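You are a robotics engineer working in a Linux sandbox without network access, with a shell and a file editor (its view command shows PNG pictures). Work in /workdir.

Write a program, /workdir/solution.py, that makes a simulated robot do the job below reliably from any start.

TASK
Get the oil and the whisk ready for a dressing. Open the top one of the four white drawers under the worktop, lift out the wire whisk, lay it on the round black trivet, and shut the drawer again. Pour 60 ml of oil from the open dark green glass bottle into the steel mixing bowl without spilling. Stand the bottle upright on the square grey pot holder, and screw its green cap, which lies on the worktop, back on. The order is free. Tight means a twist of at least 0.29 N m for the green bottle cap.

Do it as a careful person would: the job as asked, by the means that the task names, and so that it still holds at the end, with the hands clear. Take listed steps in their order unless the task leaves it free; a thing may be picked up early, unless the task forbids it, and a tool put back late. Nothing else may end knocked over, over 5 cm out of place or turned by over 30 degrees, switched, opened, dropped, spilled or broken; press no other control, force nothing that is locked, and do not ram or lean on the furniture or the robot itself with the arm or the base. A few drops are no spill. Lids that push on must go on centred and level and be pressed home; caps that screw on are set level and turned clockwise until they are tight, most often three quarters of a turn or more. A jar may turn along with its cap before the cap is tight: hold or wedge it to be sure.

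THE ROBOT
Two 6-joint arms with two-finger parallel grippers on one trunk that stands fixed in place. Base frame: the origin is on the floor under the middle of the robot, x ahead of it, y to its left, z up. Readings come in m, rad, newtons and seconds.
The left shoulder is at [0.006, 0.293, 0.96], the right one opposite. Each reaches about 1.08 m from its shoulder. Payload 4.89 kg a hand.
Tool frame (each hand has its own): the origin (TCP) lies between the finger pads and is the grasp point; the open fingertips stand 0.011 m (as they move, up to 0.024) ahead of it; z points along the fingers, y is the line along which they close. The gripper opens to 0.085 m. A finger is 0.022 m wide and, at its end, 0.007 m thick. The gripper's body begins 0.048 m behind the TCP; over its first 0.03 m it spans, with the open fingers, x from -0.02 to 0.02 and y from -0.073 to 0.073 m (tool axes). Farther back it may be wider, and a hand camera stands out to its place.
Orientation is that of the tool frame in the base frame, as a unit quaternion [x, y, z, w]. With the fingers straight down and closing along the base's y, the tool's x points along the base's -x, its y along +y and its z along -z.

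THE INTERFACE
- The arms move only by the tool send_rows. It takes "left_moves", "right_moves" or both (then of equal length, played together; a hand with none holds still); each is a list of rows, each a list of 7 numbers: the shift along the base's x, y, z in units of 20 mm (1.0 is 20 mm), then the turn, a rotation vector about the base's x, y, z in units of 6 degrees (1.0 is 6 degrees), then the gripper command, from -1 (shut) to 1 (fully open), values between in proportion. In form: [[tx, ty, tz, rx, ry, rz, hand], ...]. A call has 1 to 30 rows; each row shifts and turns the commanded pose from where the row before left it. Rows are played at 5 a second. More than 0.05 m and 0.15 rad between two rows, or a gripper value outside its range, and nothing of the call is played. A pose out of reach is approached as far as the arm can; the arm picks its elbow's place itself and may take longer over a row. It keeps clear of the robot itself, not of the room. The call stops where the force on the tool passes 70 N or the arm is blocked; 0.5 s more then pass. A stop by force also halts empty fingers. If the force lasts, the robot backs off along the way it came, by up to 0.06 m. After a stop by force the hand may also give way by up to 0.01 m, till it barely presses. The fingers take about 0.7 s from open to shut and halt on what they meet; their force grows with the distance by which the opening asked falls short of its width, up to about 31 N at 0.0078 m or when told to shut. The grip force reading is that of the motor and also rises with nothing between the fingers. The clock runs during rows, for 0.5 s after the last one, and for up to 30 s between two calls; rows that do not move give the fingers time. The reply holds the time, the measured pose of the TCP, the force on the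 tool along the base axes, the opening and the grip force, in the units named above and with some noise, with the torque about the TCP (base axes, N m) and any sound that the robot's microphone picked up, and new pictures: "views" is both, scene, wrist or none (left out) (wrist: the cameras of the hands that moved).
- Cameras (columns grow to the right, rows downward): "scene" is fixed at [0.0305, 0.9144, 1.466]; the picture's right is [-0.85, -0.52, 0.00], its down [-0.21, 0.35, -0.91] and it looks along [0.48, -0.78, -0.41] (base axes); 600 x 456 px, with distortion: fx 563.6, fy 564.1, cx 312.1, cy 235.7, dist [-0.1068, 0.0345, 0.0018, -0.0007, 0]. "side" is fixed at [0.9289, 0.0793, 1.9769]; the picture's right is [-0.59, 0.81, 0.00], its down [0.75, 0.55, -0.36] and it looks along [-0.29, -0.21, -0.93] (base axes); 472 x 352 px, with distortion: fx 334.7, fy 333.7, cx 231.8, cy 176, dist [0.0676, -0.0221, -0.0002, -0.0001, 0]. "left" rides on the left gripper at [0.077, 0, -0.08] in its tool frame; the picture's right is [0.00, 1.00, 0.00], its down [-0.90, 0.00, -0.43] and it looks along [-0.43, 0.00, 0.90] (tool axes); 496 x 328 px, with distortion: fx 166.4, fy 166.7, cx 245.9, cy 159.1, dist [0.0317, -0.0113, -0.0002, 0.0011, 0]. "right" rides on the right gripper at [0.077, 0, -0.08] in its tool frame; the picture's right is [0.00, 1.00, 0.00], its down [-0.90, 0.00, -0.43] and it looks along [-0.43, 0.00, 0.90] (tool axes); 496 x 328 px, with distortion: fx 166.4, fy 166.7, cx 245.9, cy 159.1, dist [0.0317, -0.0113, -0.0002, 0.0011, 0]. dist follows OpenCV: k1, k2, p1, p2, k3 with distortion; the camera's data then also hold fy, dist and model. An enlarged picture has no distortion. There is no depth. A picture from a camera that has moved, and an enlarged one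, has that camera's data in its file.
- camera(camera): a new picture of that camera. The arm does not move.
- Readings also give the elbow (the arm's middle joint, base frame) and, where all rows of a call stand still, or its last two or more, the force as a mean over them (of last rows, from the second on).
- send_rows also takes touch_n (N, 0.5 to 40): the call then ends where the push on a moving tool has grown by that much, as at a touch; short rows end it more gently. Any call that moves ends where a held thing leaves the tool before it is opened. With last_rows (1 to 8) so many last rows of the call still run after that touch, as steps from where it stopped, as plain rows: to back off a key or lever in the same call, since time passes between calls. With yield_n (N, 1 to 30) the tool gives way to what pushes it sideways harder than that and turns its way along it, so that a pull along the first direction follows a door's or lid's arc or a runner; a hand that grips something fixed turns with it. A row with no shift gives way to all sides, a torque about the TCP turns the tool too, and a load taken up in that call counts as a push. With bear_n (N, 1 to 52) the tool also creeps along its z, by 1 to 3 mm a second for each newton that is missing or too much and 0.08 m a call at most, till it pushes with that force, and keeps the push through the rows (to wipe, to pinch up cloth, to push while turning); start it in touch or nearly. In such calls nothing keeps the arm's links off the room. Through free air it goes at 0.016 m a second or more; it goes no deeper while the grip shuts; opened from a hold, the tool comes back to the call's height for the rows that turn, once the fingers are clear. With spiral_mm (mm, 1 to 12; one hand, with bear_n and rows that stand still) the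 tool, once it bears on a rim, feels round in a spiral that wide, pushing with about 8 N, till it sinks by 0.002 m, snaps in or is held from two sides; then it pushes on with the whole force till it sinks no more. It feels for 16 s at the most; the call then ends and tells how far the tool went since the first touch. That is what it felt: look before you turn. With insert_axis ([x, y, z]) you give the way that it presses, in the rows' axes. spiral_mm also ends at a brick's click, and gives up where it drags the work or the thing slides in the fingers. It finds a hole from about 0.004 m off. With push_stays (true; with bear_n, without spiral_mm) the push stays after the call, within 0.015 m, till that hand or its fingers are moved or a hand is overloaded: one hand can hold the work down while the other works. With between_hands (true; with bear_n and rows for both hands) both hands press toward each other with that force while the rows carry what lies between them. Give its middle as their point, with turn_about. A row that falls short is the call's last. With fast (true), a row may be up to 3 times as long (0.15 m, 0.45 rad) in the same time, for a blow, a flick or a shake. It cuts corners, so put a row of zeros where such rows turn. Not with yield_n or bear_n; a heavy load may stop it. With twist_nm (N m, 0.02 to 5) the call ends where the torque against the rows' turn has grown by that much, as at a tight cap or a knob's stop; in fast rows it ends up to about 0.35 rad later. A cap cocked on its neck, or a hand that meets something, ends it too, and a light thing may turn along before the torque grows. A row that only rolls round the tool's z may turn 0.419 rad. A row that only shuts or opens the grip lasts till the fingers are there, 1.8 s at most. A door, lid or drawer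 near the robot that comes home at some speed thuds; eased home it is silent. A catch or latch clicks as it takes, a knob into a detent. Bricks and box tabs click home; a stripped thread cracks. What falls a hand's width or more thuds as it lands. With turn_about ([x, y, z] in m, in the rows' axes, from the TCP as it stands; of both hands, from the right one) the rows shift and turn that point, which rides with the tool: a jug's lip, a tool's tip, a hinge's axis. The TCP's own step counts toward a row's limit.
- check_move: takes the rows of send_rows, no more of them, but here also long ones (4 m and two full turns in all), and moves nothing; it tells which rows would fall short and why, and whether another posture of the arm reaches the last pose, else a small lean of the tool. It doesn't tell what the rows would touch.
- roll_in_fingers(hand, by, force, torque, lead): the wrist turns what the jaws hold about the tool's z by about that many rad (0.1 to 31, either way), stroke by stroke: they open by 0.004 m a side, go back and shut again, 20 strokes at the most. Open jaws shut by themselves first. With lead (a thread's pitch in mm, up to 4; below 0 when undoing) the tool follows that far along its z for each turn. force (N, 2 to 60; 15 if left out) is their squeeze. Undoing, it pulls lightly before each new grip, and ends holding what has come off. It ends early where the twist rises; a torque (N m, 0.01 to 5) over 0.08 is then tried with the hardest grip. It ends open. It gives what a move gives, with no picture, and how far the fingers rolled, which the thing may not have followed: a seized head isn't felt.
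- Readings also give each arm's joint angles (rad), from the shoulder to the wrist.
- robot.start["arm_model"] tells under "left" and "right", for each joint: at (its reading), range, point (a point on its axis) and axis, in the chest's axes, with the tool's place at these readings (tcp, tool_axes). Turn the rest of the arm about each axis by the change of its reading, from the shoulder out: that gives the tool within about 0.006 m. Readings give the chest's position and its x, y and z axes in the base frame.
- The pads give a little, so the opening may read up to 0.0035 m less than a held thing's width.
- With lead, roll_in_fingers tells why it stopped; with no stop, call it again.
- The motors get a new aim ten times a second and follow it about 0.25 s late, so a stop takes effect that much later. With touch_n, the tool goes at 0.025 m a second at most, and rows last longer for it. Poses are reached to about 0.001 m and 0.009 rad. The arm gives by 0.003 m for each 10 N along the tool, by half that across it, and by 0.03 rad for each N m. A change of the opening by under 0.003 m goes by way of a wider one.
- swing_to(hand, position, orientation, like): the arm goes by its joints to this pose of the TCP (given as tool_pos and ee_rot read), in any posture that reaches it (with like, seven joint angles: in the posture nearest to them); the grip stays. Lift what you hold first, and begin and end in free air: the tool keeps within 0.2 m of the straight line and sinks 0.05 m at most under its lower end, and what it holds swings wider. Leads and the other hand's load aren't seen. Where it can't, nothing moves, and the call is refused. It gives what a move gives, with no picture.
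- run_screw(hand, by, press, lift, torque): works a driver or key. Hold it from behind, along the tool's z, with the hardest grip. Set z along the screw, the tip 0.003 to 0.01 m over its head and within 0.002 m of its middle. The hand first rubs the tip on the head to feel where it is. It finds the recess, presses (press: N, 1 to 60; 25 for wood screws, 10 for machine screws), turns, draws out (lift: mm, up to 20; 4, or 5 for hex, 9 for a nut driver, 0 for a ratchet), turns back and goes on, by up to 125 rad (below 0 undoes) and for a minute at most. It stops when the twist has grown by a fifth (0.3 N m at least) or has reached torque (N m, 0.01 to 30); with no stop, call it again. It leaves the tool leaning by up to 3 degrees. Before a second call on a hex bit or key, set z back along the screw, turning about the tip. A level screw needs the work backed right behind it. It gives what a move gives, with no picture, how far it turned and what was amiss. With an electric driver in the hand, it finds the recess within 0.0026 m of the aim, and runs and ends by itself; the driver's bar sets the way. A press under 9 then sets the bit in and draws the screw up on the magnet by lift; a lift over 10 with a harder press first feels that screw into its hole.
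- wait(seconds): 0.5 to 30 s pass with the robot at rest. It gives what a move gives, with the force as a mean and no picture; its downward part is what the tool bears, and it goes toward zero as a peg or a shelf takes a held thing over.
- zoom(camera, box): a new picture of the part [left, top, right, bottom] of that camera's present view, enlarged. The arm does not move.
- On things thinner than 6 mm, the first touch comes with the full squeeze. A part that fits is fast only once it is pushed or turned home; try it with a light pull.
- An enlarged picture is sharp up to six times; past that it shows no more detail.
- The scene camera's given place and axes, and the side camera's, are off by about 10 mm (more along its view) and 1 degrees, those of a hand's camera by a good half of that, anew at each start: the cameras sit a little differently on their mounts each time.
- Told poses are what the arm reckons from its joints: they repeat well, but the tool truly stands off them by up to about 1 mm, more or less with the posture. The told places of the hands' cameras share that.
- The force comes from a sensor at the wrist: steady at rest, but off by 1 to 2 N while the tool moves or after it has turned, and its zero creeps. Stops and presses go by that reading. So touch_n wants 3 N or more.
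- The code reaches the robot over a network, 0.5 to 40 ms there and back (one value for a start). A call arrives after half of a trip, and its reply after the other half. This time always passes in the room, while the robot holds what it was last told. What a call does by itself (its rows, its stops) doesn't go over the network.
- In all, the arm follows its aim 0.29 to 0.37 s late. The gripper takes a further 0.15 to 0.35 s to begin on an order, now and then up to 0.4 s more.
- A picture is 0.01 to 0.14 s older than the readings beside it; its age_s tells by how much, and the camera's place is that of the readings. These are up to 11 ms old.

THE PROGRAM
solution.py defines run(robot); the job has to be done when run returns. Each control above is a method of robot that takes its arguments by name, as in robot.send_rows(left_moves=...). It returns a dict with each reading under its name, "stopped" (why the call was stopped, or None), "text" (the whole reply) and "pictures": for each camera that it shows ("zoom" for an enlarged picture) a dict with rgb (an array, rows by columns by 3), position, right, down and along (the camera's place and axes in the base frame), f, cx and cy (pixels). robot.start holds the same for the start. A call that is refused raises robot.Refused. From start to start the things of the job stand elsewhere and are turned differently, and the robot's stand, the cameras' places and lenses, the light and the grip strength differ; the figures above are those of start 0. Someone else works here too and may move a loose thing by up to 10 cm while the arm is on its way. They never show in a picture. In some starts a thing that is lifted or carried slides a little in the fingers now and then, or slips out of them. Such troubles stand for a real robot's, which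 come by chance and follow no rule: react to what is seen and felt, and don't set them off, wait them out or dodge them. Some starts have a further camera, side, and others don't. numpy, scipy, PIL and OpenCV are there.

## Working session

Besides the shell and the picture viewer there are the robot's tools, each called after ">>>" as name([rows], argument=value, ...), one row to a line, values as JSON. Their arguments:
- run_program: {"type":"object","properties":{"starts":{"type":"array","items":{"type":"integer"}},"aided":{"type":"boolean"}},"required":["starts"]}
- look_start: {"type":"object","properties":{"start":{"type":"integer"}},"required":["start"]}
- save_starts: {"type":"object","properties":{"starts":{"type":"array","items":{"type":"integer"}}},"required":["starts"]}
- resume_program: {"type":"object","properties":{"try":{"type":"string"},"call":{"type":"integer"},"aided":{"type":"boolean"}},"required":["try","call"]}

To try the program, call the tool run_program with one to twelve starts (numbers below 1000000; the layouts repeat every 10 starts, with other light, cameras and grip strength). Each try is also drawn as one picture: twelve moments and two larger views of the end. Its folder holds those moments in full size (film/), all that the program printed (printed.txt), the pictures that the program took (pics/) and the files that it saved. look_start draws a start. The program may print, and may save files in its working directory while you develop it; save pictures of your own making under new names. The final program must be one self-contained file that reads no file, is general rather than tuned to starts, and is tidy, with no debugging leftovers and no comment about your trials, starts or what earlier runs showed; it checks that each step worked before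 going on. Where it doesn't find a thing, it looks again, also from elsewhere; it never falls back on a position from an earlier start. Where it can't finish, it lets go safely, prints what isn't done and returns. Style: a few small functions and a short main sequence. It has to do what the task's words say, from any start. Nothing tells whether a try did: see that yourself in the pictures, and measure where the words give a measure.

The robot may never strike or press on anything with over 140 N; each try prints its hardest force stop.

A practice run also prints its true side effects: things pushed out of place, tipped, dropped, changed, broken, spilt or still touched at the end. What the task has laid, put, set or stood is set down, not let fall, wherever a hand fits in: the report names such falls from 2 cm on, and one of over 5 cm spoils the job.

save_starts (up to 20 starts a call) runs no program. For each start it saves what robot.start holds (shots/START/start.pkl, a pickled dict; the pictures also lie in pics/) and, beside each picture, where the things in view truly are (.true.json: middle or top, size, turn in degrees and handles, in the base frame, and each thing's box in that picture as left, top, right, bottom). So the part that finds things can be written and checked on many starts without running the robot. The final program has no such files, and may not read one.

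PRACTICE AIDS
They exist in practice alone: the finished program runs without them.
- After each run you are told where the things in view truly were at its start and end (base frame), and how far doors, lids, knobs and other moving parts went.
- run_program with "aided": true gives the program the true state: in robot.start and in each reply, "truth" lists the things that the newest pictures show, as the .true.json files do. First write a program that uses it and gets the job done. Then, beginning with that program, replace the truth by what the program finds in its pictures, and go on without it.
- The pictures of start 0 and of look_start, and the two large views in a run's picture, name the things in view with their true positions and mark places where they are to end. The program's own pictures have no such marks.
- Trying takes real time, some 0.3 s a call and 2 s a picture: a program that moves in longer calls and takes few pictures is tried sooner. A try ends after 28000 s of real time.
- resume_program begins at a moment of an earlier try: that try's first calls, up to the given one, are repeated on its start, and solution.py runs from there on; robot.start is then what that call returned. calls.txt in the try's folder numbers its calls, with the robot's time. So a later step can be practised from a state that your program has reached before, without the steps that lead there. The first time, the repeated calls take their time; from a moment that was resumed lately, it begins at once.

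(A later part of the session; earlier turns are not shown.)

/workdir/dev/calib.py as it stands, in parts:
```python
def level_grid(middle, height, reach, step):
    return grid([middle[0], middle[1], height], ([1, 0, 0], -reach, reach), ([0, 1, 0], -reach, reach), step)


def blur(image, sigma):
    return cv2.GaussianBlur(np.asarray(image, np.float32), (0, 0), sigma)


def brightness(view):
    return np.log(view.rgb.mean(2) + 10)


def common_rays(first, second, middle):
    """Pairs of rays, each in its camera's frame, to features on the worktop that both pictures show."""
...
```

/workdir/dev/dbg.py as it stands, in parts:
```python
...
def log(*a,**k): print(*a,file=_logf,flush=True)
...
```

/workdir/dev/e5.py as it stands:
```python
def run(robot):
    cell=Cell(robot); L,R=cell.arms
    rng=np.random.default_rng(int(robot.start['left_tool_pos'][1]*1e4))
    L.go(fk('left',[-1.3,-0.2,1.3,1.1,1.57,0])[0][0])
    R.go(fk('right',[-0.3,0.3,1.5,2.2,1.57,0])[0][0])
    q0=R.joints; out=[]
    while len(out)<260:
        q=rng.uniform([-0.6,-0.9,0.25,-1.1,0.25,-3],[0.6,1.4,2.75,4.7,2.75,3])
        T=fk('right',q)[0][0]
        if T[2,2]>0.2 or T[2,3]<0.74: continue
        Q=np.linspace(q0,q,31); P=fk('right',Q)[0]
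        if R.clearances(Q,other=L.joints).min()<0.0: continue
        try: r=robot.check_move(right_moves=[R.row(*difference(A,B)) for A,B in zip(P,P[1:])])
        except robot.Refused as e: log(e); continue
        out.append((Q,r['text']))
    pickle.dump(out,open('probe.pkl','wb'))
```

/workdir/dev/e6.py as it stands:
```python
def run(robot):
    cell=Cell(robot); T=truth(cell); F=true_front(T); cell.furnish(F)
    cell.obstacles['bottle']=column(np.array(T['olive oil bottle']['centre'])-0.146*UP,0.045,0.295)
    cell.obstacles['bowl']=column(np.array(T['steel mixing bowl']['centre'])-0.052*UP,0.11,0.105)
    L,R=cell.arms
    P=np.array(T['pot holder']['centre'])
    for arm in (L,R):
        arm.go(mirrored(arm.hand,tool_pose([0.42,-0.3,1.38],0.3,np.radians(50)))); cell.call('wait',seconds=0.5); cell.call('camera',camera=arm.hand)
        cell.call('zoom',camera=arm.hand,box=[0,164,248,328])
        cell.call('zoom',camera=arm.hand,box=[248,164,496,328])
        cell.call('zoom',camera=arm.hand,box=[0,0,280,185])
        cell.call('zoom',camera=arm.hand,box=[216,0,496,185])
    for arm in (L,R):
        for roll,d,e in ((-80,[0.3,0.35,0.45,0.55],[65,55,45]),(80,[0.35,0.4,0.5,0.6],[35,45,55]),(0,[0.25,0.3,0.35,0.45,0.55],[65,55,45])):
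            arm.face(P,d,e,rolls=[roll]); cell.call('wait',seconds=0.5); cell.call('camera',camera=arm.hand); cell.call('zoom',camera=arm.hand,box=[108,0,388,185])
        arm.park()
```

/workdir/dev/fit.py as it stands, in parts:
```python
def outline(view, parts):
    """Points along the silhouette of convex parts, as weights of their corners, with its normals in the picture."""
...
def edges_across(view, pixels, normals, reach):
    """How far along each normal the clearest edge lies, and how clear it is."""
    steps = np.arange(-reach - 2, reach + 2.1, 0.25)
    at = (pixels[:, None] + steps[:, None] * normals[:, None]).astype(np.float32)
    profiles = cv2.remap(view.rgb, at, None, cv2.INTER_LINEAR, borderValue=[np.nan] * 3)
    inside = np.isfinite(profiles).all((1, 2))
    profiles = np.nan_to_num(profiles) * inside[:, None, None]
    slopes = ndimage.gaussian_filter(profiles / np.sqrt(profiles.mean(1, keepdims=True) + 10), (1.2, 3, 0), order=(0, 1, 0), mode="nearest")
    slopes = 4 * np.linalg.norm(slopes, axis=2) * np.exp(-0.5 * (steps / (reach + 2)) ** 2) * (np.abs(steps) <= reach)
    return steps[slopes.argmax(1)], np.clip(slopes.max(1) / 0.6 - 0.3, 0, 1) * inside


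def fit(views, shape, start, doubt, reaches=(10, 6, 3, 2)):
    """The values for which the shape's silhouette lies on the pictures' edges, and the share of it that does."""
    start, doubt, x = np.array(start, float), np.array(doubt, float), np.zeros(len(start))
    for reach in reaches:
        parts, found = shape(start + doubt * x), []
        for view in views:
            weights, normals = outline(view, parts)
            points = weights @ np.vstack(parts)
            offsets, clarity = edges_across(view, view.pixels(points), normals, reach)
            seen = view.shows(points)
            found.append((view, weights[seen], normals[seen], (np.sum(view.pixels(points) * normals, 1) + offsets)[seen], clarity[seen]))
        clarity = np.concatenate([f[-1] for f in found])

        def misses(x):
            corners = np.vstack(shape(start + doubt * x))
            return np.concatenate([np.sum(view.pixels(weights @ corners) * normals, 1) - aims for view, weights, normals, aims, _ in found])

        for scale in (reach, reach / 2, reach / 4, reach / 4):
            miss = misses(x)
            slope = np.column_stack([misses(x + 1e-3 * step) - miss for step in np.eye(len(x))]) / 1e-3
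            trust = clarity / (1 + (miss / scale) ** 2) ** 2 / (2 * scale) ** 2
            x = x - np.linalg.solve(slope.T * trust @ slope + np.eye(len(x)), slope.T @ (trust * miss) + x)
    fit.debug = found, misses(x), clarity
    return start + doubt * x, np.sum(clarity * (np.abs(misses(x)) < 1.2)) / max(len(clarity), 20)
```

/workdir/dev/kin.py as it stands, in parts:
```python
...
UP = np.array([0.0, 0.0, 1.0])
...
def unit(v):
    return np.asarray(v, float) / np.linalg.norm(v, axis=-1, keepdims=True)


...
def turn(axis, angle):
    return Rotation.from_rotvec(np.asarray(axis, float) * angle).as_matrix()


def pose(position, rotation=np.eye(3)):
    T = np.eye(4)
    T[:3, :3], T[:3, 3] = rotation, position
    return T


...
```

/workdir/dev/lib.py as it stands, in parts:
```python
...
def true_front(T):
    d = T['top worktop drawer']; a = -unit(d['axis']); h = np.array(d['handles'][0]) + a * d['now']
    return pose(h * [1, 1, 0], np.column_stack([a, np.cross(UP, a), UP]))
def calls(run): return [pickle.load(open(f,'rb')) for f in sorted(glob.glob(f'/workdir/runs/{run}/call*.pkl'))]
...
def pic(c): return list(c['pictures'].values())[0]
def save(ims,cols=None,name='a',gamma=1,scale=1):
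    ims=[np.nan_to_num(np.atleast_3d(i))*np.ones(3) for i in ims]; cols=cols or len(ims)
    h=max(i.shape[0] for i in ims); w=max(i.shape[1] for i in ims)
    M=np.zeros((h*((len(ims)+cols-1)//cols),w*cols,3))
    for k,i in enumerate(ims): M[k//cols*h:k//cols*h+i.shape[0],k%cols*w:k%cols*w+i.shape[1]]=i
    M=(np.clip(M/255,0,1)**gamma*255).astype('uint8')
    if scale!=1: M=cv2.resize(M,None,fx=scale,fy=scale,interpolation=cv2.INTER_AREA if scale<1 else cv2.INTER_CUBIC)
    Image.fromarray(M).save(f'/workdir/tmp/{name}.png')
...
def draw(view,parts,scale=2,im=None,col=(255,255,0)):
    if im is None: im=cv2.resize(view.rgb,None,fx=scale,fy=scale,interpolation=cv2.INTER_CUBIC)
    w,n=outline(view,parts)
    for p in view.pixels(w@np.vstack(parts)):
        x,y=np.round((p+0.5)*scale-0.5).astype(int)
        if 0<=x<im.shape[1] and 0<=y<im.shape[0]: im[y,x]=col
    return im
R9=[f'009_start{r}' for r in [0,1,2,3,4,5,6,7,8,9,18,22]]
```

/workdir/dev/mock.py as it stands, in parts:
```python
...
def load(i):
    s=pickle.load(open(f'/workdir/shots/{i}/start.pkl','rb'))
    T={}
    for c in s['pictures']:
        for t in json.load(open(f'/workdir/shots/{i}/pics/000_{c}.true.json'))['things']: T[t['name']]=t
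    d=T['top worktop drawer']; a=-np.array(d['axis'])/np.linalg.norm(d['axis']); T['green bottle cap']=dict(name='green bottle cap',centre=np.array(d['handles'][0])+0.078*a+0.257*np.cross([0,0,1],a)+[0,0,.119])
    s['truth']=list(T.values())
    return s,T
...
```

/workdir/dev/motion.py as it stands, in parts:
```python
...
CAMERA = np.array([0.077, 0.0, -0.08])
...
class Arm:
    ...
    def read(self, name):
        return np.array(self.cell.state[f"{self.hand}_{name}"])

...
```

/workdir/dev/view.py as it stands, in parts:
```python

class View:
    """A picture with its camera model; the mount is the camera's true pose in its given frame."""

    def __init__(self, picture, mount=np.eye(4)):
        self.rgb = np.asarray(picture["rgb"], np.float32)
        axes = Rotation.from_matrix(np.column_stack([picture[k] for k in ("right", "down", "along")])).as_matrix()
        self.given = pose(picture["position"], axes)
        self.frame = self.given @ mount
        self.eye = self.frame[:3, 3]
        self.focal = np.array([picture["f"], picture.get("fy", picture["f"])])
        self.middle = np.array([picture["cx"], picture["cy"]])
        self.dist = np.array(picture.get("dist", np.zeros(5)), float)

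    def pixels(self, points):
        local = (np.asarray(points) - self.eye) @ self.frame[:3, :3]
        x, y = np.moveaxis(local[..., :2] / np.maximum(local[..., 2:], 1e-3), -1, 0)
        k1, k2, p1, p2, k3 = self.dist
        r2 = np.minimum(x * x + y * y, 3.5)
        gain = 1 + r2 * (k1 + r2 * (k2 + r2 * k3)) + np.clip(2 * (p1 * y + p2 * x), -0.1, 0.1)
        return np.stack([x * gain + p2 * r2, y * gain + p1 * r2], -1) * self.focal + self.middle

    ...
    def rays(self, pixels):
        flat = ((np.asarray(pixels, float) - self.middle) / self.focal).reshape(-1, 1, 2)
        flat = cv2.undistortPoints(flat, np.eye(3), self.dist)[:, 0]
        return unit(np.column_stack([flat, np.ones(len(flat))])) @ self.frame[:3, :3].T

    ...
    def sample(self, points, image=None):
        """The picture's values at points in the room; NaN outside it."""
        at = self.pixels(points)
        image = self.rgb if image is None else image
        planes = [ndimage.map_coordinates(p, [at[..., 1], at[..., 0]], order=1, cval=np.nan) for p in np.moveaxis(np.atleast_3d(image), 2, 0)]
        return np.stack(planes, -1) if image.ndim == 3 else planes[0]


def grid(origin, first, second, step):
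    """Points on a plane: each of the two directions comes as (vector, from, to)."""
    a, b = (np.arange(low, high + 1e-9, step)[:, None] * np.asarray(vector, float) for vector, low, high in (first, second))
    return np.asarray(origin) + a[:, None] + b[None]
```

```bash
cd /workdir/dev && ./lg 009_start0 1 24 100; cat > t.py <<'E'
from lib import *
for r in R9[:2]:
    c=calls(r)
    for k,h in ((0,'left'),(5,'right'),(10,'left'),(12,'left'),(14,'left'),(16,'right'),(18,'right')):
        v=View(pic(c[k])); T=pose(c[k]['state'][h+'_tool_pos'],Rotation.from_quat(c[k]['state'][h+'_ee_rot']).as_matrix());M=np.linalg.inv(T)@v.given
        print(r,h,M[:3,3],np.degrees(Rotation.from_matrix(M[:3,:3]).as_euler('ZXY')),(T[:3,3]-v.eye)@v.given[:3,:3],c[k]['state'][h+'_ee_rot'])
s,_=load(0); v=View(s['pictures']['left']); print(np.linalg.inv(pose(s['left_tool_pos'],Rotation.from_quat(s['left_ee_rot']).as_matrix()))@v.given)
E
python3 t.py
```

```text
#1 2.0 send l 7 [0.4189 0.2995 1.3803] [-1.0 0.3 0.2] [-0.03 -0.2 0.07] 0.0852 
#2 3.0 wait l 0 [0.4192 0.2995 1.3799] [-1.1 0.5 0.6] [-0.03 -0.16 0.06] 0.0852 
#8 5.1 send r 7 [0.4194 -0.2997 1.38] [-0.4 0.5 -0.9] [0.04 -0.18 -0.11] 0.0852 
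#9 6.1 wait r 0 [0.4195 -0.2996 1.3797] [-0.3 0.6 -0.9] [0.04 -0.17 -0.1] 0.0852 
#15 9.8 send l 15 [0.7961 -0.0498 1.0714] [0.0 0.6 1.2] [-0.05 0.11 -0.06] 0.0852 
#16 10.8 wait l 0 [0.7961 -0.0496 1.0714] [0.2 0.8 0.9] [-0.08 0.13 -0.07] 0.0852 
#19 15.1 send l 18 [0.6074 -0.2142 1.0344] [-0.4 0.8 -1.0] [0.02 -0.32 0.04] 0.0852 
#20 16.1 wait l 0 [0.6075 -0.2143 1.0342] [-1.1 0.4 -0.7] [0.05 -0.35 0.07] 0.0852 
#23 18.8 send l 10 [0.7779 -0.137 1.0446] [-1.1 0.5 0.3] [-0.07 -0.21 0.06] 0.0852 
#24 19.8 wait l 0 [0.7778 -0.1368 1.0443] [-0.8 0.1 -0.5] [-0.02 -0.2 0.07] 0.0852 
009_start0 left [ 0.0777 -0.0006 -0.0795] [ 89.9689 -25.5861  -0.0463] [0.0007 0.0358 0.1053] [0.141, 0.929, -0.05, 0.338]
009_start0 right [ 0.0771  0.0002 -0.0797] [ 89.9722 -25.5605  -0.0966] [-0.0001  0.0351  0.1052] [-0.14, 0.929, 0.05, 0.338]
009_start0 left [ 0.0774  0.0001 -0.0795] [ 89.9473 -25.413   -0.0822] [0.     0.0358 0.1051] [-0.319, 0.923, -0.211, 0.045]
009_start0 left [ 0.0765 -0.0007 -0.0802] [ 89.948  -25.5147   0.0613] [0.0005 0.0345 0.1054] [0.547, 0.704, 0.337, 0.304]
009_start0 left [ 0.0772 -0.0007 -0.0797] [ 89.9933 -25.5829   0.0305] [0.0006 0.0352 0.1052] [0.169, 0.957, -0.042, 0.231]
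009_start0 right [ 0.0763 -0.0002 -0.0794] [ 89.9467 -25.3952  -0.0462] [0.0002 0.0349 0.1044] [0.838, -0.503, 0.132, -0.167]
009_start0 right [ 0.0771 -0.0001 -0.0794] [ 89.9144 -25.5164   0.0428] [-0.0001  0.0354  0.1049] [0.123, 0.883, 0.443, 0.098]
009_start1 left [ 0.0775 -0.0008 -0.0796] [ 90.0111 -25.4709   0.0277] [0.0007 0.0357 0.1052] [0.14, 0.93, -0.051, 0.337]
009_start1 right [ 0.0768  0.0002 -0.0792] [ 89.9703 -25.51    -0.0407] [-0.0002  0.0352  0.1046] [-0.14, 0.93, 0.052, 0.337]
009_start1 left [ 0.0774 -0.0001 -0.0794] [ 90.0665 -25.4639   0.1514] [-0.0001  0.0357  0.105 ] [-0.317, 0.924, -0.21, 0.045]
009_start1 left [ 0.0767 -0.0006 -0.0802] [ 90.035  -25.3983  -0.0402] [0.0008 0.0349 0.1053] [0.416, 0.788, 0.382, 0.245]
009_start1 left [ 0.0774 -0.0004 -0.0796] [ 89.9541 -25.4207  -0.0432] [0.0004 0.0357 0.1051] [0.002, 0.989, 0.001, 0.148]
009_start1 right [ 0.0766 -0.0004 -0.0794] [ 90.073  -25.4464  -0.0037] [0.0005 0.035  0.1046] [0.913, -0.345, 0.101, -0.19]
009_start1 right [ 0.077  -0.     -0.0795] [ 90.0203 -25.5112   0.0024] [0.     0.0353 0.1049] [-0.032, 0.891, 0.452, 0.016]
[[-0.0003 -0.9026 -0.4305  0.0773]
 [ 1.      0.0001 -0.001  -0.0002]
 [ 0.0009 -0.4305  0.9026 -0.0796]
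 [ 0.      0.      0.      1.    ]]
```

```bash
cd /workdir/dev && cat > t.py <<'E'
from lib import *
NOM=pose(CAMERA,turn([0,-1,0],np.radians(25.5))@turn(UP,np.pi/2))
c=calls('009_start2'); v=View(pic(c[2])); v.frame=NOM; v.eye=CAMERA
P=np.array([[.0095,.0427,.0098],[.0095,.0502,.0098],[-.011,.0427,-.0265],[.011,.0427,-.0265],[.011,.0502,-.0265]])
px=(np.array([[450,240],[520,240],[597,755],[678,576],[771,575]])+.5)/3-.5
t=optimize.least_squares(lambda t:(v.pixels(P-t)-px).ravel(),np.zeros(3),x_scale=.001);print(t.x,t.fun)
v.eye=CAMERA+t.x
for p,x in [((428,290),0.003),((710,430),.007),((830,590),.007),((845,596),.0195),((900,618),.0195),((970,676),.0195),((990,685),.007),((1130,724),.007),((1160,701),.0135),((1190,693),.0135),((1260,709),.0135),((1350,758),.0135),((1480,875),.0135),((665,810),-.0195),((637,965),-.0195)]:
    r=v.rays([(np.array(p)+.5)/3-.5])[0]; print(p,v.eye+r*(x-v.eye[0])/r[0])
c=calls('009_start7')
save([pic(c[k])['rgb'] for k in (1,2,6,7)],2,gamma=.6,scale=1.5)
E
python3 t.py
```

```text
[ 0.0015 -0.0046  0.0105] [ 0.2159  0.3395  0.7472  0.3395 -2.1828 -1.3857 -1.6701  0.2139  2.9402  0.5472]
(428, 290) [0.003  0.0415 0.0095]
(710, 430) [ 0.007   0.0567 -0.0112]
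(830, 590) [ 0.007   0.0564 -0.0249]
(845, 596) [ 0.0195  0.0464 -0.0331]
(900, 618) [ 0.0195  0.0486 -0.0344]
(970, 676) [ 0.0195  0.0499 -0.0375]
(990, 685) [ 0.007   0.0623 -0.0313]
(1130, 724) [ 0.007   0.0693 -0.0336]
(1160, 701) [ 0.0135  0.0657 -0.0357]
(1190, 693) [ 0.0135  0.068  -0.0352]
(1260, 709) [ 0.0135  0.0712 -0.0361]
(1350, 758) [ 0.0135  0.0734 -0.0386]
(1480, 875) [ 0.0135  0.0736 -0.0439]
(665, 810) [-0.0195  0.0511 -0.0267]
(637, 965) [-0.0195  0.043  -0.0362]
```

View /workdir/tmp/a.png

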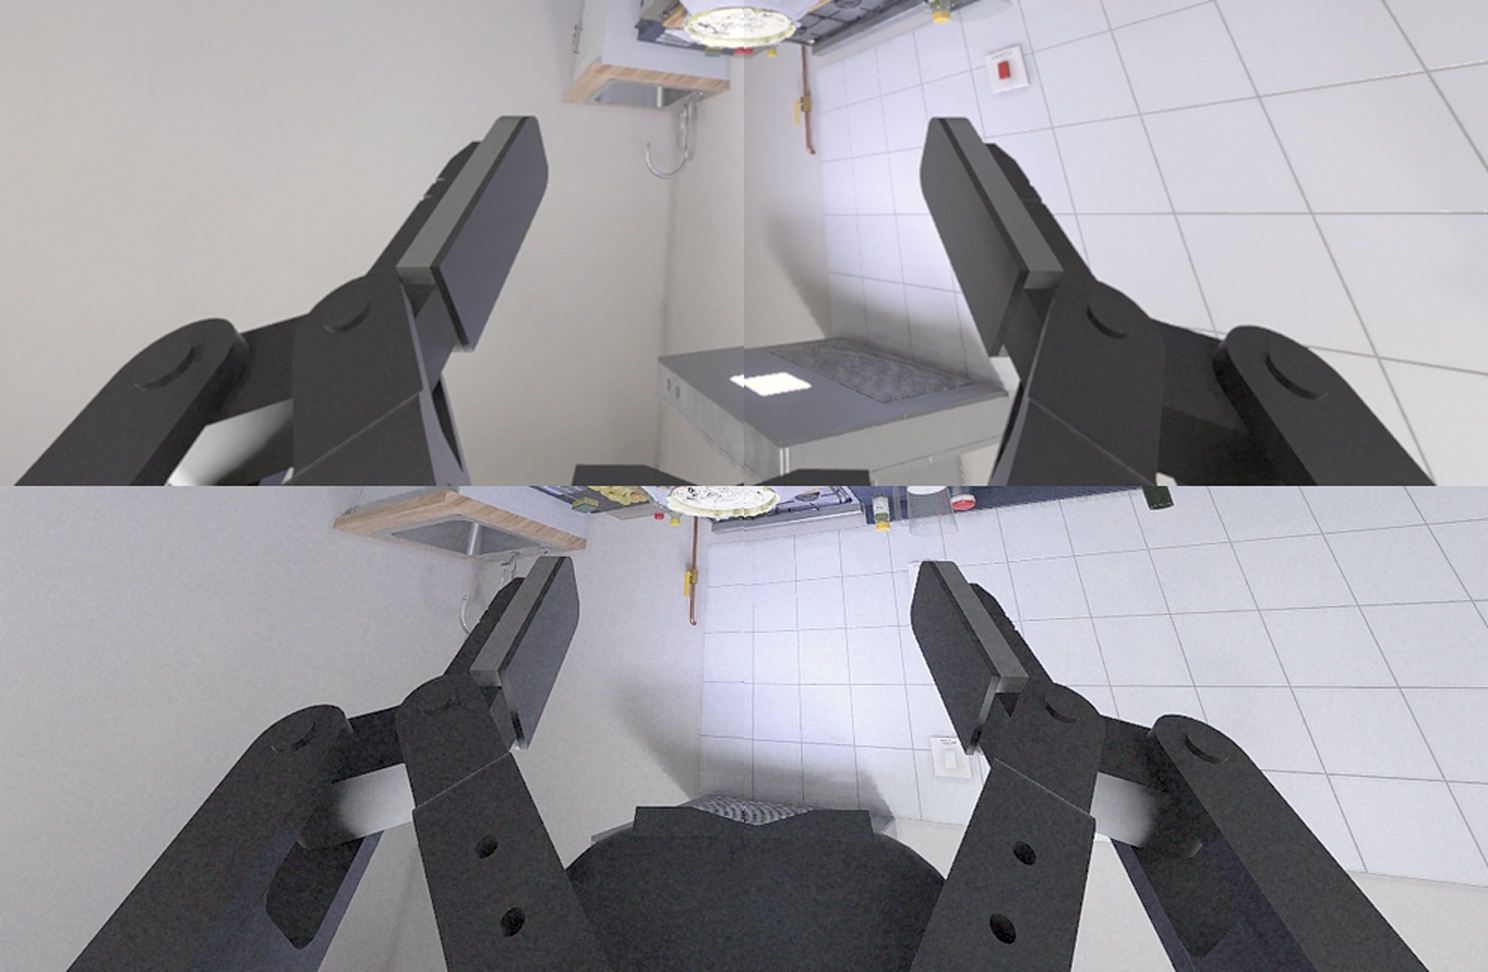

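```bash
cd /workdir/dev && cat > gr.py <<'E'
from lib import *
NOM=pose(CAMERA,turn([0,-1,0],np.radians(25.5))@turn(UP,np.pi/2))
SEG=np.array([[9.5,43.5,9.8, 9.5,48.5,9.8],[5,42.7,11, -5,42.7,11],[-11,42.7,3, -11,42.7,-24],[7,56,-12, 7,56,-22],
 [7,62,-30.5, 7,66,-32],[13.5,66.5,-34.5, 13.5,69.5,-34.5],[13.5,73,-42, 13.5,67,-58],[19.5,47.5,-33,19.5,49.5,-36]])/1000
def parts_of(SEG,M):
    # the gripper as the given camera would have to see it
    X=NOM@np.linalg.inv(NOM@M)
    return [ (s.reshape(2,3)*[1,side,1])@X[:3,:3].T+X[:3,3] for side in (-1,1) for s in SEG]
mount=lambda x:pose(x[:3],turn(x[3:],1))
def tv(p):
    v=View(p); v.frame=NOM; v.eye=CAMERA; return v
def calib(pics,SEG):
    v=tv(pics[0]); parts=parts_of(SEG,np.eye(4)); w,n=outline(v,parts); P=w@np.vstack(parts)
    g=np.dstack(np.gradient(blur(np.log(v.rgb.mean(2)+20),2))[::-1])
    sh=np.array(list(product(np.arange(-.018,.0181,.002),repeat=3)))
    sc=np.nan_to_num(np.abs(np.sum(v.sample(P-(sh@NOM[:3,:3].T)[:,None],g)*n,-1)),nan=.1)
    x=np.r_[sh[np.sqrt(sc).mean(1).argmax()],0,0,0]
    return fit([tv(p) for p in pics[1:]],lambda x:parts_of(SEG,mount(x)),x,[.005]*3+[.01]*3)
if __name__=='__main__':
    cams=[(r,h,[pic(c) for c in calls(r)[k:k+3]]) for r in R9 for h,k in (('left',0),('right',5))]
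    ims=[]
    for r,h,p in cams:
        x,s=calib(p,SEG); print(r,h,(x[:3]*1000).round(1),np.degrees(x[3:]).round(2),s.round(2))
        if len(ims)<8: ims+=[draw(tv(q),parts_of(SEG,mount(x)),1) for q in p[1:]]
    save(ims,4,gamma=.7)
E
time python3 gr.py
```

```text
009_start0 left [-5.6  4.1 -4.6] [0.11 0.52 0.36] 0.57
009_start0 right [6.8 4.  4.9] [-0.12 -0.07  0.21] 0.63
009_start1 left [ 1.7 -4.1  1.1] [0.01 0.31 0.22] 0.65
009_start1 right [-5.3  0.  -3. ] [0.42 0.11 0.14] 0.56
009_start2 left [-3.4 -5.7 11.7] [-0.16  0.22  0.55] 0.87
009_start2 right [-3.9  1.3  0.5] [ 0.11 -0.08 -0.15] 0.53
009_start3 left [ 0.1  1.8 -6.3] [-0.2   0.06 -0.19] 0.5
009_start3 right [ 2.2 -5.6  7.7] [-0.35  0.21  0.32] 0.73
009_start4 left [ 1.1  0.1 -9.7] [ 0.27 -0.24 -0.19] 0.58
009_start4 right [ 0.9  0.5 -0.1] [ 0.53 -0.02 -0.03] 0.57
009_start5 left [3.2 0.4 4.6] [-0.27  0.04  0.24] 0.61
009_start5 right [ 3.9 -2.8  1.8] [-0.13  0.33  0.19] 0.59
009_start6 left [ 3.2 -0.2  0.2] [ 0.15  0.06 -0.02] 0.59
009_start6 right [ 4.5  6.2 -0.6] [ 0.21 -0.02  0.03] 0.48
009_start7 left [ 1.9 -5.5  5.4] [ 0.41 -0.25 -0.11] 0.71
009_start7 right [-1.4  0.6 -7.9] [ 0.26 -0.03 -0.28] 0.53
009_start8 left [3.8 2.4 1.8] [-0.14  0.06  0.29] 0.52
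009_start8 right [-0.5 -2.5  4.2] [-0.3   0.12  0.4 ] 0.65
009_start9 left [-2.7  3.6  0.1] [ 0.32  0.14 -0.08] 0.55
009_start9 right [ 6.6  0.5 12.1] [-0.5  -0.03 -0.33] 0.74
009_start18 left [-2.  -8.6  9.4] [-0.61  0.06 -0.01] 0.81
009_start18 right [ 2.  -5.6  0.2] [-0.2   0.48 -0.51] 0.6
009_start22 left [-0.8 -0.1  4. ] [-0.14  0.34  0.22] 0.63
009_start22 right [1.6 4.8 2.3] [ 0.45 -0.4  -0.44] 0.47
real	0m14.276s
user	0m10.935s
sys	0m2.119s
```

View /workdir/tmp/a.png

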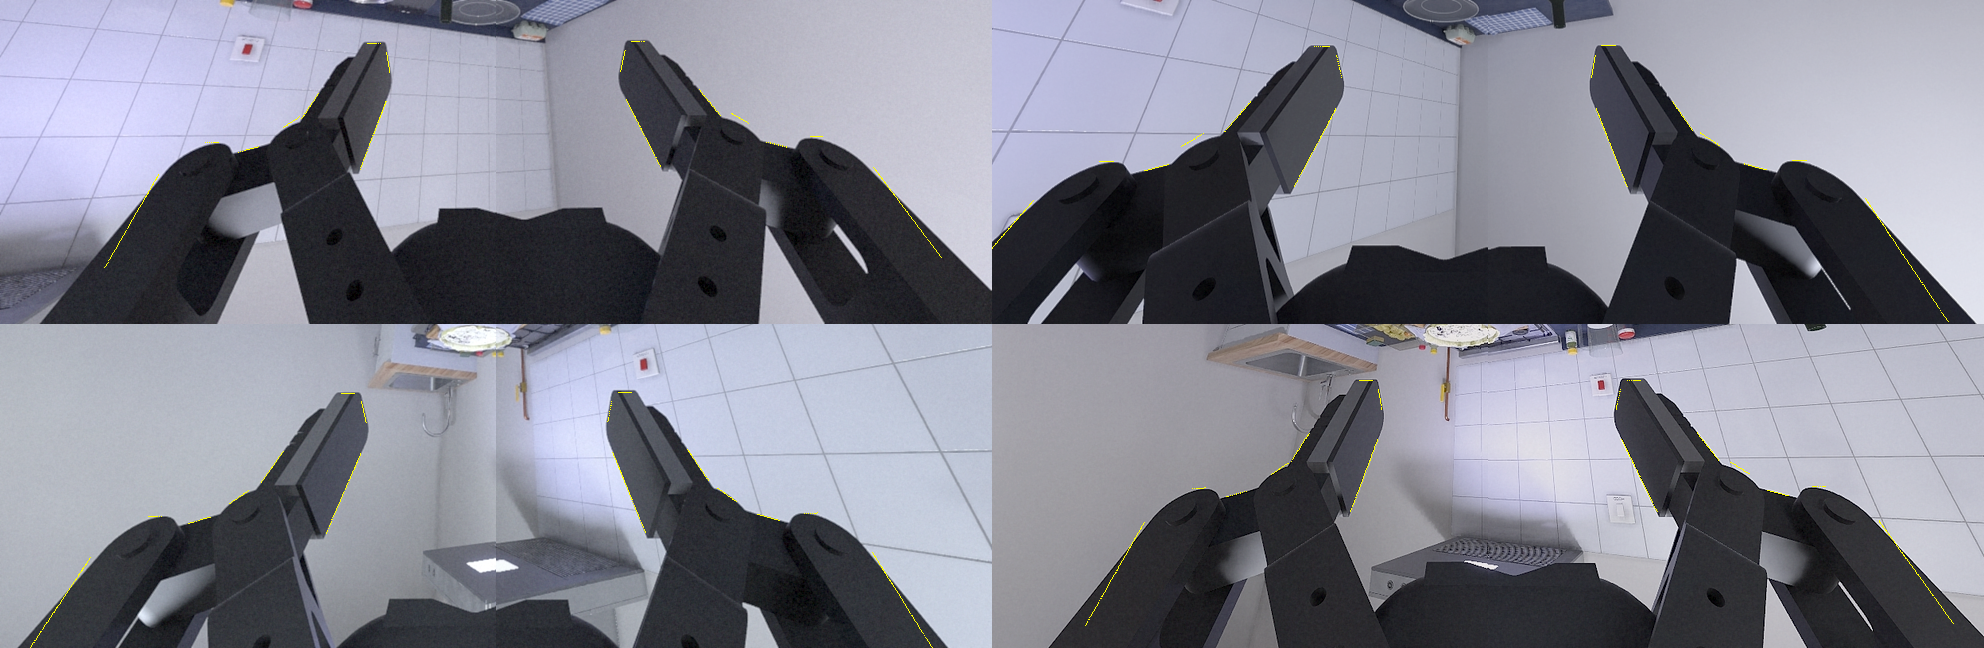

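```bash
cd /workdir/dev && cat > ba.py <<'E'
from gr import *
from scipy.sparse import lil_matrix
cams=[(r,h,[pic(c) for c in calls(r)[k:k+3]]) for r in R9 for h,k in (('left',0),('right',5))]
X=np.array([calib(p,SEG)[0] for r,h,p in cams])
def tri(obs):
    A=np.zeros((3,3));b=np.zeros(3)
    for k,px in obs:
        v=tv(cams[k][2][2]); v.frame=NOM@mount(X[k]); v.eye=v.frame[:3,3]; r=v.rays([px])[0]; P=np.eye(3)-np.outer(r,r); A+=P;b+=P@v.eye
    return np.linalg.solve(A,b)
c=tri([(0,(106,208)),(1,(57,247)),(2,(115,76+153+45)),(3,(102,238))]); print(c)
SEG=np.vstack([SEG[[0,1,2,3,4,6]],np.r_[c-[0,.0005,0],c-[0,.005,0]]])
SEG[5]=np.array([13.5,72.7,-45, 13.5,68.5,-58])/1000
def feats(first,second,middle):
    st=0.0018
    points = level_grid(middle, 0.88, 0.42, st)
    maps, seen = [], True
    for view in (first, second):
        flat = view.sample(points, brightness(view))
        seen = seen & np.isfinite(flat) & (view.pixels(points)[..., 1] < view.middle[1] + 20)
        flat = np.nan_to_num(flat, nan=4.0)
        detail = blur(flat, 1) - blur(flat, 6)
        maps.append(np.clip(128 + 60 * detail / np.sqrt(blur(detail ** 2, 8) + 0.003), 0, 255).astype(np.uint8))
    corners = cv2.goodFeaturesToTrack(maps[0], 150, 0.03, 9, mask=cv2.erode(seen.astype(np.uint8), np.ones((15, 15))), blockSize=9)
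    if corners is None: return np.zeros((2, 0, 3))
    there, found, _ = cv2.calcOpticalFlowPyrLK(*maps, corners, None, winSize=(17, 17), maxLevel=2)
    patch = lambda image, at: cv2.getRectSubPix(image, (17, 17), at[0].tolist())
    alike = np.array([ok[0] and cv2.matchTemplate(patch(maps[0], a), patch(maps[1], b), cv2.TM_CCOEFF_NORMED)[0, 0] > 0.85 for a, b, ok in zip(corners, there, found)], bool)
    return np.array([unit(points[0, 0] + st * at[alike, 0] @ [[0, 1, 0], [1, 0, 0]] - view.eye) @ view.frame[:3, :3] for at, view in ((corners, first), (there, second))])
pairs=[]
for i,r in enumerate(R9):
    c=calls(r); T={t['name']:t for t in c[0]['state']['truth']}
    vs=[(2*i+h,View(pic(c[k]),mount(X[2*i+h]))) for h,ks in ((0,(3,4,11,13,15)),(1,(8,9,17,19,21))) for k in ks]
    for (a,A),(b,B) in combinations(vs,2):
        if np.linalg.norm(A.eye-B.eye)<.05: continue
        f=feats(A,B,T['pot holder']['centre'])
        if f.shape[1]: pairs.append((a,b,A.given,B.given,f))
print(len(pairs),sum(p[4].shape[1] for p in pairs))
pickle.dump((X,SEG,pairs),open('../tmp/ba.pkl','wb'))
E
time python3 ba.py
cat > ba2.py <<'E'
from gr import *
from scipy.sparse import lil_matrix
cams=[(r,h,[pic(c) for c in calls(r)[k:k+3]]) for r in R9 for h,k in (('left',0),('right',5))]
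X,SEG,pairs=pickle.load(open('../tmp/ba.pkl','rb')); S0=SEG.copy()
ia=np.concatenate([[p[0]]*p[4].shape[1] for p in pairs]);ib=np.concatenate([[p[1]]*p[4].shape[1] for p in pairs])
GA=np.concatenate([[p[2]]*p[4].shape[1] for p in pairs]);GB=np.concatenate([[p[3]]*p[4].shape[1] for p in pairs]);RA,RB=np.concatenate([p[4] for p in pairs],1)
def epi(X):
    M=np.array([mount(x) for x in X]); A=GA@M[ia];B=GB@M[ib]
    base=unit(B[:,:3,3]-A[:,:3,3]);a=np.einsum('nij,nj->ni',A[:,:3,:3],RA);b=np.einsum('nij,nj->ni',B[:,:3,:3],RB)
    return np.sum(np.cross(a,b)*base,1)/np.hypot(np.linalg.norm(np.cross(a, base), axis=1), np.linalg.norm(np.cross(b, base), axis=1))
sig=np.full(SEG.shape,.002); sig[1:3]=.0003
for it,reach in enumerate((8,4,3,2,2)):
    obs=[]
    for k,(r,h,p) in enumerate(cams):
        for q in p[1:]:
            v=tv(q); parts=parts_of(SEG,mount(X[k])); w,n=outline(v,parts); P=w@np.vstack(parts); o,cl=edges_across(v,v.pixels(P),n,reach); m=(cl>.8)&(np.arange(len(cl))%4==0)
            obs.append((k,v,w[m],n[m],(np.sum(v.pixels(P)*n,1)+o)[m]))
    def edge(X,S):
        V=[np.vstack(parts_of(S,mount(x))) for x in X]
        return np.concatenate([np.sum(v.pixels(w@V[k])*n,1)-t for k,v,w,n,t in obs])
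    sc=np.tile([.005]*3+[.01]*3,(24,1))
    def un(z): return z[:144].reshape(24,6)*sc, S0+sig*z[144:].reshape(-1,6)
    def res(z):
        X,S=un(z); return np.r_[edge(X,S)/.4,epi(X)/.0012,z]
    z=np.r_[(X/sc).ravel(),((SEG-S0)/sig).ravel()]
    for j in range(3):
        r0=res(z); J=np.column_stack([res(z+1e-4*e)-r0 for e in np.eye(len(z))])/1e-4
        d=np.zeros(len(z))
        for _ in range(8):
            rr=r0+J@d; w=1/(1+(rr/(reach/2))**2); w[-len(z):]=1; d=-np.linalg.solve(J.T*w@J,J.T@(w*r0))
        z+=d
    X,SEG=un(z); print(it,np.median(np.abs(edge(X,SEG))),np.median(np.abs(epi(X))),X.mean(0),X.std(0))
print((SEG*1000).round(2).tolist())
Y=[calib(p,SEG) for r,h,p in cams]; print(np.array([y[1] for y in Y]).round(2)); Y=np.array([y[0] for y in Y])
print(np.median(np.abs(epi(Y)))); print(np.c_[(Y-X)[:,:3]*1000,np.degrees(Y-X)[:,3:]].round(2))
pickle.dump((X,SEG),open('../tmp/ba2.pkl','wb'))
E
time python3 ba2.py
```

```text
[ 0.0162  0.0154 -0.0506]
462 17691
0 0.135129409454116 0.0008503535505449123 [ 0.0008 -0.     -0.0003 -0.0008  0.0016  0.0018] [0.0033 0.0037 0.0055 0.007  0.0059 0.0067]
1 0.10195921073832892 0.0008290458511185022 [ 0.0008 -0.     -0.0002 -0.0007  0.0017  0.0017] [0.0033 0.0037 0.0055 0.007  0.0059 0.0067]
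2 0.07812233547048208 0.0008249857111724246 [ 0.0008 -0.     -0.0002 -0.0007  0.0019  0.0014] [0.0033 0.0037 0.0054 0.007  0.0058 0.0067]
3 0.04506344763466075 0.0008155821036013951 [ 0.0007 -0.0001 -0.0002 -0.0007  0.002   0.0012] [0.0032 0.0037 0.0054 0.007  0.0059 0.0066]
4 0.029580767223137627 0.0008168478022071329 [ 0.0007 -0.0001 -0.0002 -0.0007  0.002   0.0012] [0.0032 0.0037 0.0054 0.007  0.0058 0.0067]
[[10.28, 43.55, 8.02, 10.27, 48.55, 8.14], [5.0, 43.02, 10.84, -5.0, 43.04, 10.84], [-11.37, 43.04, 3.0, -11.33, 43.02, -24.0], [6.69, 56.57, -12.01, 6.89, 56.42, -22.0], [7.25, 61.43, -32.0, 7.18, 65.46, -33.4], [11.8, 74.13, -45.22, 11.73, 72.55, -58.42], [10.16, 14.9, -49.17, 10.11, 10.4, -49.15]]
[1.   1.   1.   1.   0.99 1.   1.   1.   1.   1.   1.   1.   1.   1.   1.   1.   1.   1.   0.98 1.   1.   1.   1.   1.  ]
0.0014306176859220135
[[ 0.51 -0.01 -0.04  0.01 -0.26  0.02]
 [ 0.57  0.02  0.04  0.   -0.27  0.06]
 [ 0.18  0.1  -0.07  0.11 -0.15 -0.05]
 [-0.64 -0.06  0.08 -0.1   0.13 -0.23]
 [ 0.07 -0.08  0.08 -0.07 -0.05 -0.01]
 [ 0.27  0.02 -0.04  0.03 -0.08  0.07]
 [ 0.37 -0.03  0.01 -0.01 -0.14  0.07]
 [-0.03 -0.12  0.13 -0.15 -0.09 -0.1 ]
 [-0.45 -0.01 -0.01 -0.03  0.09 -0.18]
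 [-0.3  -0.02  0.02 -0.02  0.04 -0.13]
 [ 0.2   0.03 -0.02  0.03 -0.1   0.02]
 [ 0.01  0.16 -0.13  0.15  0.03  0.02]
 [ 0.76  0.    0.03 -0.   -0.32  0.11]
 [ 0.43 -0.11  0.1  -0.11 -0.21  0.03]
 [ 0.12  0.    0.02 -0.   -0.05  0.02]
 [ 0.75  0.05 -0.09  0.06 -0.25  0.17]
 [ 0.07 -0.05  0.04 -0.04 -0.07 -0.03]
 [ 0.23  0.12 -0.1   0.12 -0.09  0.04]
 [ 0.09  0.05 -0.02  0.06 -0.06 -0.01]
 [ 0.06  0.06 -0.04  0.06 -0.05 -0.01]
 [ 0.26 -0.1   0.07 -0.08 -0.09  0.07]
 [ 0.76 -0.02  0.05 -0.02 -0.29  0.14]
 [ 0.36  0.05 -0.06  0.05 -0.19  0.01]
 [-0.13 -0.04  0.02 -0.04 -0.04 -0.11]]
real	0m42.696s
user	0m41.532s
sys	0m1.835s

real	0m36.476s
user	0m39.020s
sys	0m1.499s
```

```bash
cd /workdir/dev && python3 - <<'E'
s=open('fit.py').read()
a=s.index("    slopes = 4 * np.linalg"); b=s.index("def fit(")
s=s[:a]+'''    slopes = 4 * np.linalg.norm(slopes, axis=2)
    peaks = (slopes >= np.roll(slopes, 1, 1)) & (slopes >= np.roll(slopes, -1, 1)) & (np.abs(steps) <= reach)
    best = (slopes * peaks * np.exp(-0.5 * (steps / (reach + 2)) ** 2)).argmax(1)
    before, peak, after = (slopes[np.arange(len(best)), best + k] * (best > 0) for k in (-1, 0, 1))
    return steps[best] + 0.125 * (after - before) / (2 * peak - before - after + 1e-9), np.clip(peak / 0.6 - 0.3, 0, 1)


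'''+s[b:]
s=s.replace("/ (2 * scale) ** 2","/ scale ** 2")
open('fit.py','w').write(s)
E
time python3 ba2.py
cat > t.py <<'E'
from gr import *
cams=[(r,h,[pic(c) for c in calls(r)[k:k+3]]) for r in R9 for h,k in (('left',0),('right',5))]
X,SEG=pickle.load(open('../tmp/ba2.pkl','rb'))
for j in range(3):
  o=[]
  for k,(r,h,p) in enumerate(cams):
    v=tv(p[j]); parts=parts_of(SEG,mount(X[k])); w,n=outline(v,parts); P=w@np.vstack(parts); d,cl=edges_across(v,v.pixels(P),n,2); m=cl>.8
    o.append(np.linalg.lstsq(n[m],d[m],rcond=None)[0])
  print(j,np.mean(o,0),np.std(o,0))
E
python3 t.py
```

```text
0 0.12059095311464318 0.0008499900165838695 [ 0.0008 -0.     -0.0003 -0.0008  0.0017  0.0017] [0.0033 0.0037 0.0055 0.007  0.0059 0.0067]
1 0.11132969736610221 0.0008284726138548522 [ 0.0008 -0.     -0.0002 -0.0007  0.0017  0.0017] [0.0033 0.0037 0.0055 0.007  0.0059 0.0067]
2 0.09395665960143162 0.0008235914719394406 [ 0.0008 -0.0001 -0.0002 -0.0007  0.0019  0.0013] [0.0033 0.0037 0.0054 0.007  0.0058 0.0067]
3 0.08716804552381063 0.0008168420416430965 [ 0.0007 -0.0001 -0.0002 -0.0007  0.002   0.0011] [0.0032 0.0037 0.0054 0.007  0.0058 0.0067]
4 0.08672116755101911 0.0008161903875243593 [ 0.0007 -0.0001 -0.0002 -0.0007  0.002   0.0011] [0.0032 0.0037 0.0054 0.007  0.0058 0.0067]
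[[10.32, 43.29, 7.98, 9.87, 48.38, 8.61], [5.0, 43.03, 10.86, -5.0, 43.02, 10.82], [-11.42, 43.07, 3.0, -11.28, 42.99, -24.0], [6.85, 56.43, -12.02, 6.86, 56.43, -22.02], [7.25, 61.37, -31.97, 7.11, 65.45, -33.33], [11.77, 74.17, -45.25, 11.68, 72.6, -58.45], [10.03, 15.03, -49.11, 10.07, 10.53, -49.12]]
[1.   1.   1.   1.   0.99 1.   1.   1.   1.   1.   1.   1.   1.   1.   1.   1.   1.   1.   0.99 1.   1.   1.   1.   1.  ]
0.0014529194977102766
[[ 0.53 -0.04 -0.03 -0.01 -0.26  0.03]
 [ 0.51  0.02  0.05  0.   -0.25  0.05]
 [ 0.54  0.09 -0.04  0.09 -0.28  0.03]
 [-0.52 -0.1   0.11 -0.14  0.09 -0.2 ]
 [ 0.17 -0.05  0.04 -0.04 -0.09  0.01]
 [ 0.36  0.01 -0.04  0.02 -0.12  0.09]
 [ 0.51 -0.06  0.05 -0.05 -0.18  0.1 ]
 [-0.01 -0.15  0.13 -0.17 -0.1  -0.09]
 [-0.33  0.03 -0.03  0.    0.04 -0.14]
 [-0.14 -0.01  0.01 -0.   -0.02 -0.09]
 [ 0.23  0.01  0.    0.01 -0.11  0.02]
 [ 0.03  0.13 -0.1   0.12  0.01  0.03]
 [ 0.66  0.    0.03 -0.01 -0.28  0.09]
 [ 0.54 -0.08  0.1  -0.09 -0.24  0.06]
 [ 0.29 -0.01  0.03 -0.02 -0.12  0.05]
 [ 0.43  0.01 -0.04  0.02 -0.13  0.11]
 [ 0.05 -0.08  0.07 -0.07 -0.06 -0.03]
 [ 0.3   0.09 -0.08  0.09 -0.11  0.06]
 [ 0.12  0.05 -0.03  0.05 -0.08 -0.01]
 [ 0.11  0.02 -0.02  0.02 -0.07  0.01]
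 [ 0.23 -0.12  0.08 -0.09 -0.08  0.06]
 [ 0.67 -0.05  0.07 -0.05 -0.26  0.12]
 [ 0.41  0.02 -0.03  0.03 -0.21  0.03]
 [ 0.01 -0.04  0.03 -0.04 -0.09 -0.07]]
0 [-0.261  -0.0456] [0.0499 0.0792]
1 [ 0.1484 -0.2176] [0.2093 0.2524]
2 [0.1087 0.1571] [0.1877 0.1709]
real	0m34.939s
user	0m37.532s
sys	0m1.411s
```

```bash
cd /workdir/dev && sed -i 's/self.middle = np.array(\[picture\["cx"\], picture\["cy"\]\])/self.middle = np.array([picture["cx"], picture["cy"]]) - 0.5/' view.py && python3 ba.py && python3 ba2.py | cut -c1-400 | awk 'NR>=5' && python3 t.py
```

```text
[ 0.0163  0.0153 -0.0506]
464 17757
4 0.08305101178423513 0.000819369084823023 [ 0.0007 -0.0001 -0.0002  0.0008  0.0006  0.0007] [0.0033 0.0037 0.0054 0.007  0.0059 0.0066]
[[10.1, 43.53, 8.23, 10.32, 48.54, 8.03], [5.0, 43.0, 10.83, -5.0, 43.01, 10.83], [-11.43, 43.05, 3.0, -11.29, 42.98, -24.0], [6.99, 56.28, -12.02, 6.94, 56.35, -22.02], [7.13, 61.5, -31.9, 7.11, 65.52, -33.33], [11.95, 73.93, -45.15, 11.82, 72.4, -58.38], [10.06, 14.81, -49.1, 10.08, 10.31, -49.1]]
[1.   1.   1.   1.   0.99 1.   1.   1.   1.   1.   1.   1.   1.   1.   1.   1.   1.   1.   0.99 1.   1.   1.   1.   1.  ]
0.0011692739873806195
[[ 0.18 -0.03  0.01 -0.02 -0.11 -0.01]
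 [ 0.14 -0.03  0.04 -0.03 -0.08  0.01]
 [ 0.2   0.1  -0.08  0.1  -0.12 -0.01]
 [-0.71 -0.1   0.14 -0.13  0.2  -0.2 ]
 [ 0.02 -0.02  0.03 -0.02 -0.01  0.01]
 [-0.1   0.03 -0.03  0.03  0.07  0.01]
 [ 0.28 -0.03  0.02 -0.02 -0.09  0.06]
 [-0.23 -0.13  0.1  -0.12  0.04 -0.09]
 [-0.55  0.05 -0.03  0.03  0.14 -0.16]
 [-0.47 -0.01 -0.01 -0.    0.13 -0.14]
 [-0.14  0.   -0.01  0.01  0.05 -0.03]
 [-0.29  0.13 -0.13  0.14  0.16 -0.01]
 [ 0.26  0.01  0.    0.01 -0.12  0.03]
 [ 0.17 -0.11  0.09 -0.1  -0.08  0.01]
 [-0.18 -0.   -0.    0.    0.07 -0.03]
 [ 0.22  0.03 -0.04  0.02 -0.03  0.09]
 [-0.29 -0.09  0.05 -0.07  0.08 -0.08]
 [-0.25  0.1  -0.08  0.1   0.11 -0.04]
 [-0.28  0.08 -0.04  0.07  0.1  -0.06]
 [-0.05 -0.02 -0.   -0.01  0.01 -0.01]
 [-0.14 -0.11  0.08 -0.1   0.08 -0.  ]
 [ 0.16 -0.04  0.04 -0.04 -0.06  0.03]
 [ 0.01  0.03 -0.03  0.03 -0.04 -0.03]
 [-0.39 -0.05  0.03 -0.05  0.09 -0.12]]
0 [0.0172 0.2573] [0.0454 0.0739]
1 [ 0.0857 -0.0744] [0.2008 0.2221]
2 [0.0528 0.0392] [0.1779 0.1672]
```

```bash
cd /workdir/dev && mkdir -p old && mv calib.py ba.py ba2.py gr.py e1.py e5.py old/ && python3 - <<'E'
s=open('view.py').read()
s=s.replace('''class View:''','''MOUNT = pose(CAMERA, turn([0, -1, 0], np.radians(25.5)) @ turn(UP, np.pi / 2))


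class View:''')
s=s.replace('''        self.given = pose(picture["position"], axes)
        self.frame = self.given @ mount
''','''        self.tool = pose(picture["position"], axes) @ np.linalg.inv(MOUNT)
        self.frame = self.tool @ mount
''').replace("mount=np.eye(4)","mount=MOUNT").replace("A picture with its camera model; the mount is the camera's true pose in its given frame.","A hand camera's picture with its model; the mount is the camera's pose in the tool frame.")
s+='''

def blur(image, sigma):
    return cv2.GaussianBlur(np.asarray(image, np.float32), (0, 0), sigma)


def placed(T, points):
    return np.asarray(points) @ T[:3, :3].T + T[:3, 3]
'''
open('view.py','w').write(s)
E
cat > mount.py <<'E'


GRIPPER_EDGES = np.reshape([[10.1, 43.53, 8.23, 10.32, 48.54, 8.03], [5, 43, 10.83, -5, 43.01, 10.83],
                            [-11.43, 43.05, 3, -11.29, 42.98, -24], [6.99, 56.28, -12.02, 6.94, 56.35, -22.02],
                            [7.13, 61.5, -31.9, 7.11, 65.52, -33.33], [11.95, 73.93, -45.15, 11.82, 72.4, -58.38],
                            [10.06, 14.81, -49.1, 10.08, 10.31, -49.1]], (-1, 2, 3)) / 1000


def find_mount(whole, halves):
    """Where the camera truly sits on the hand, from the outline of the open gripper, and how well that fits."""
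    mount = lambda x: MOUNT @ pose(x[:3], turn(x[3:], 1))

    def gripper(x):
        seems = whole.frame @ np.linalg.inv(mount(x))
        return [placed(seems, edge * [1, side, 1]) for side in (-1, 1) for edge in GRIPPER_EDGES]

    weights, normals = outline(whole, gripper(np.zeros(6)))
    shifts = np.array(list(product(np.linspace(-0.02, 0.02, 21), repeat=3)))
    points = weights @ np.vstack(gripper(np.zeros(6))) - (shifts @ whole.frame[:3, :3].T)[:, None]
    slopes = whole.sample(points, np.dstack(np.gradient(blur(np.log(whole.rgb.mean(2) + 20), 2))[::-1]))
    scores = np.sqrt(np.nan_to_num(np.abs(np.sum(slopes * normals, -1)), nan=0.1)).mean(1)
    x, share = fit(halves, gripper, [*shifts[scores.argmax()], 0, 0, 0], [0.005] * 3 + [0.01] * 3)
    return mount(x), share
E
echo "kin motion view fit mount" > parts.txt
cat >> lib.py <<'E'
R5=[f'005_start{r}' for r in range(10,20)]
MOUNTS=pickle.load(open('/workdir/tmp/mounts.pkl','rb')) if os.path.exists('/workdir/tmp/mounts.pkl') else {}
def V(run,c): return View(pic(c),MOUNTS[run,c['args']['camera']])
def TR(cs):
    T={}
    for c in cs:
        for t in c['state'].get('truth',[]): T[t['name']]=t
    return T
E
cat > t.py <<'E'
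from lib import *
M={}
for r in R9+R5:
    c=calls(r)
    for h,k in (('left',0),('right',5 if r in R9 else 2)):
        vs=[View(pic(q)) for q in c[k:k+3]]
        M[r,h],s=find_mount(vs[0],vs[1:] if r in R9 else vs[:2]); print(round(s,2),end=' ')
pickle.dump(M,open('/workdir/tmp/mounts.pkl','wb')); MOUNTS.update(M)
ims=[];ims2=[]
for r in R9[:6]:
    c=calls(r); F=true_front(TR(c))
    for k in (0,5):
        v=V(r,c[k]); ims.append(v.sample(placed(F,grid([0,0,.875],([-1,0,0],-.8,.1),([0,-1,0],-1.2,.4),.0035))))
        ims2.append(v.sample(placed(F,grid([0,0,0],([0,0,-1],-.9,-.2),([0,-1,0],-1.2,.4),.0035))))
save(ims+ims2,4)
E
python3 t.py
```

```text
1.0 1.0 1.0 1.0 0.99 1.0 1.0 1.0 1.0 1.0 1.0 1.0 1.0 1.0 1.0 1.0 1.0 1.0 0.99 1.0 1.0 1.0 1.0 1.0 1.0 1.0 1.0 1.0 1.0 1.0 1.0 1.0 1.0 1.0 1.0 1.0 1.0 1.0 1.0 1.0 1.0 1.0 1.0 1.0 
```

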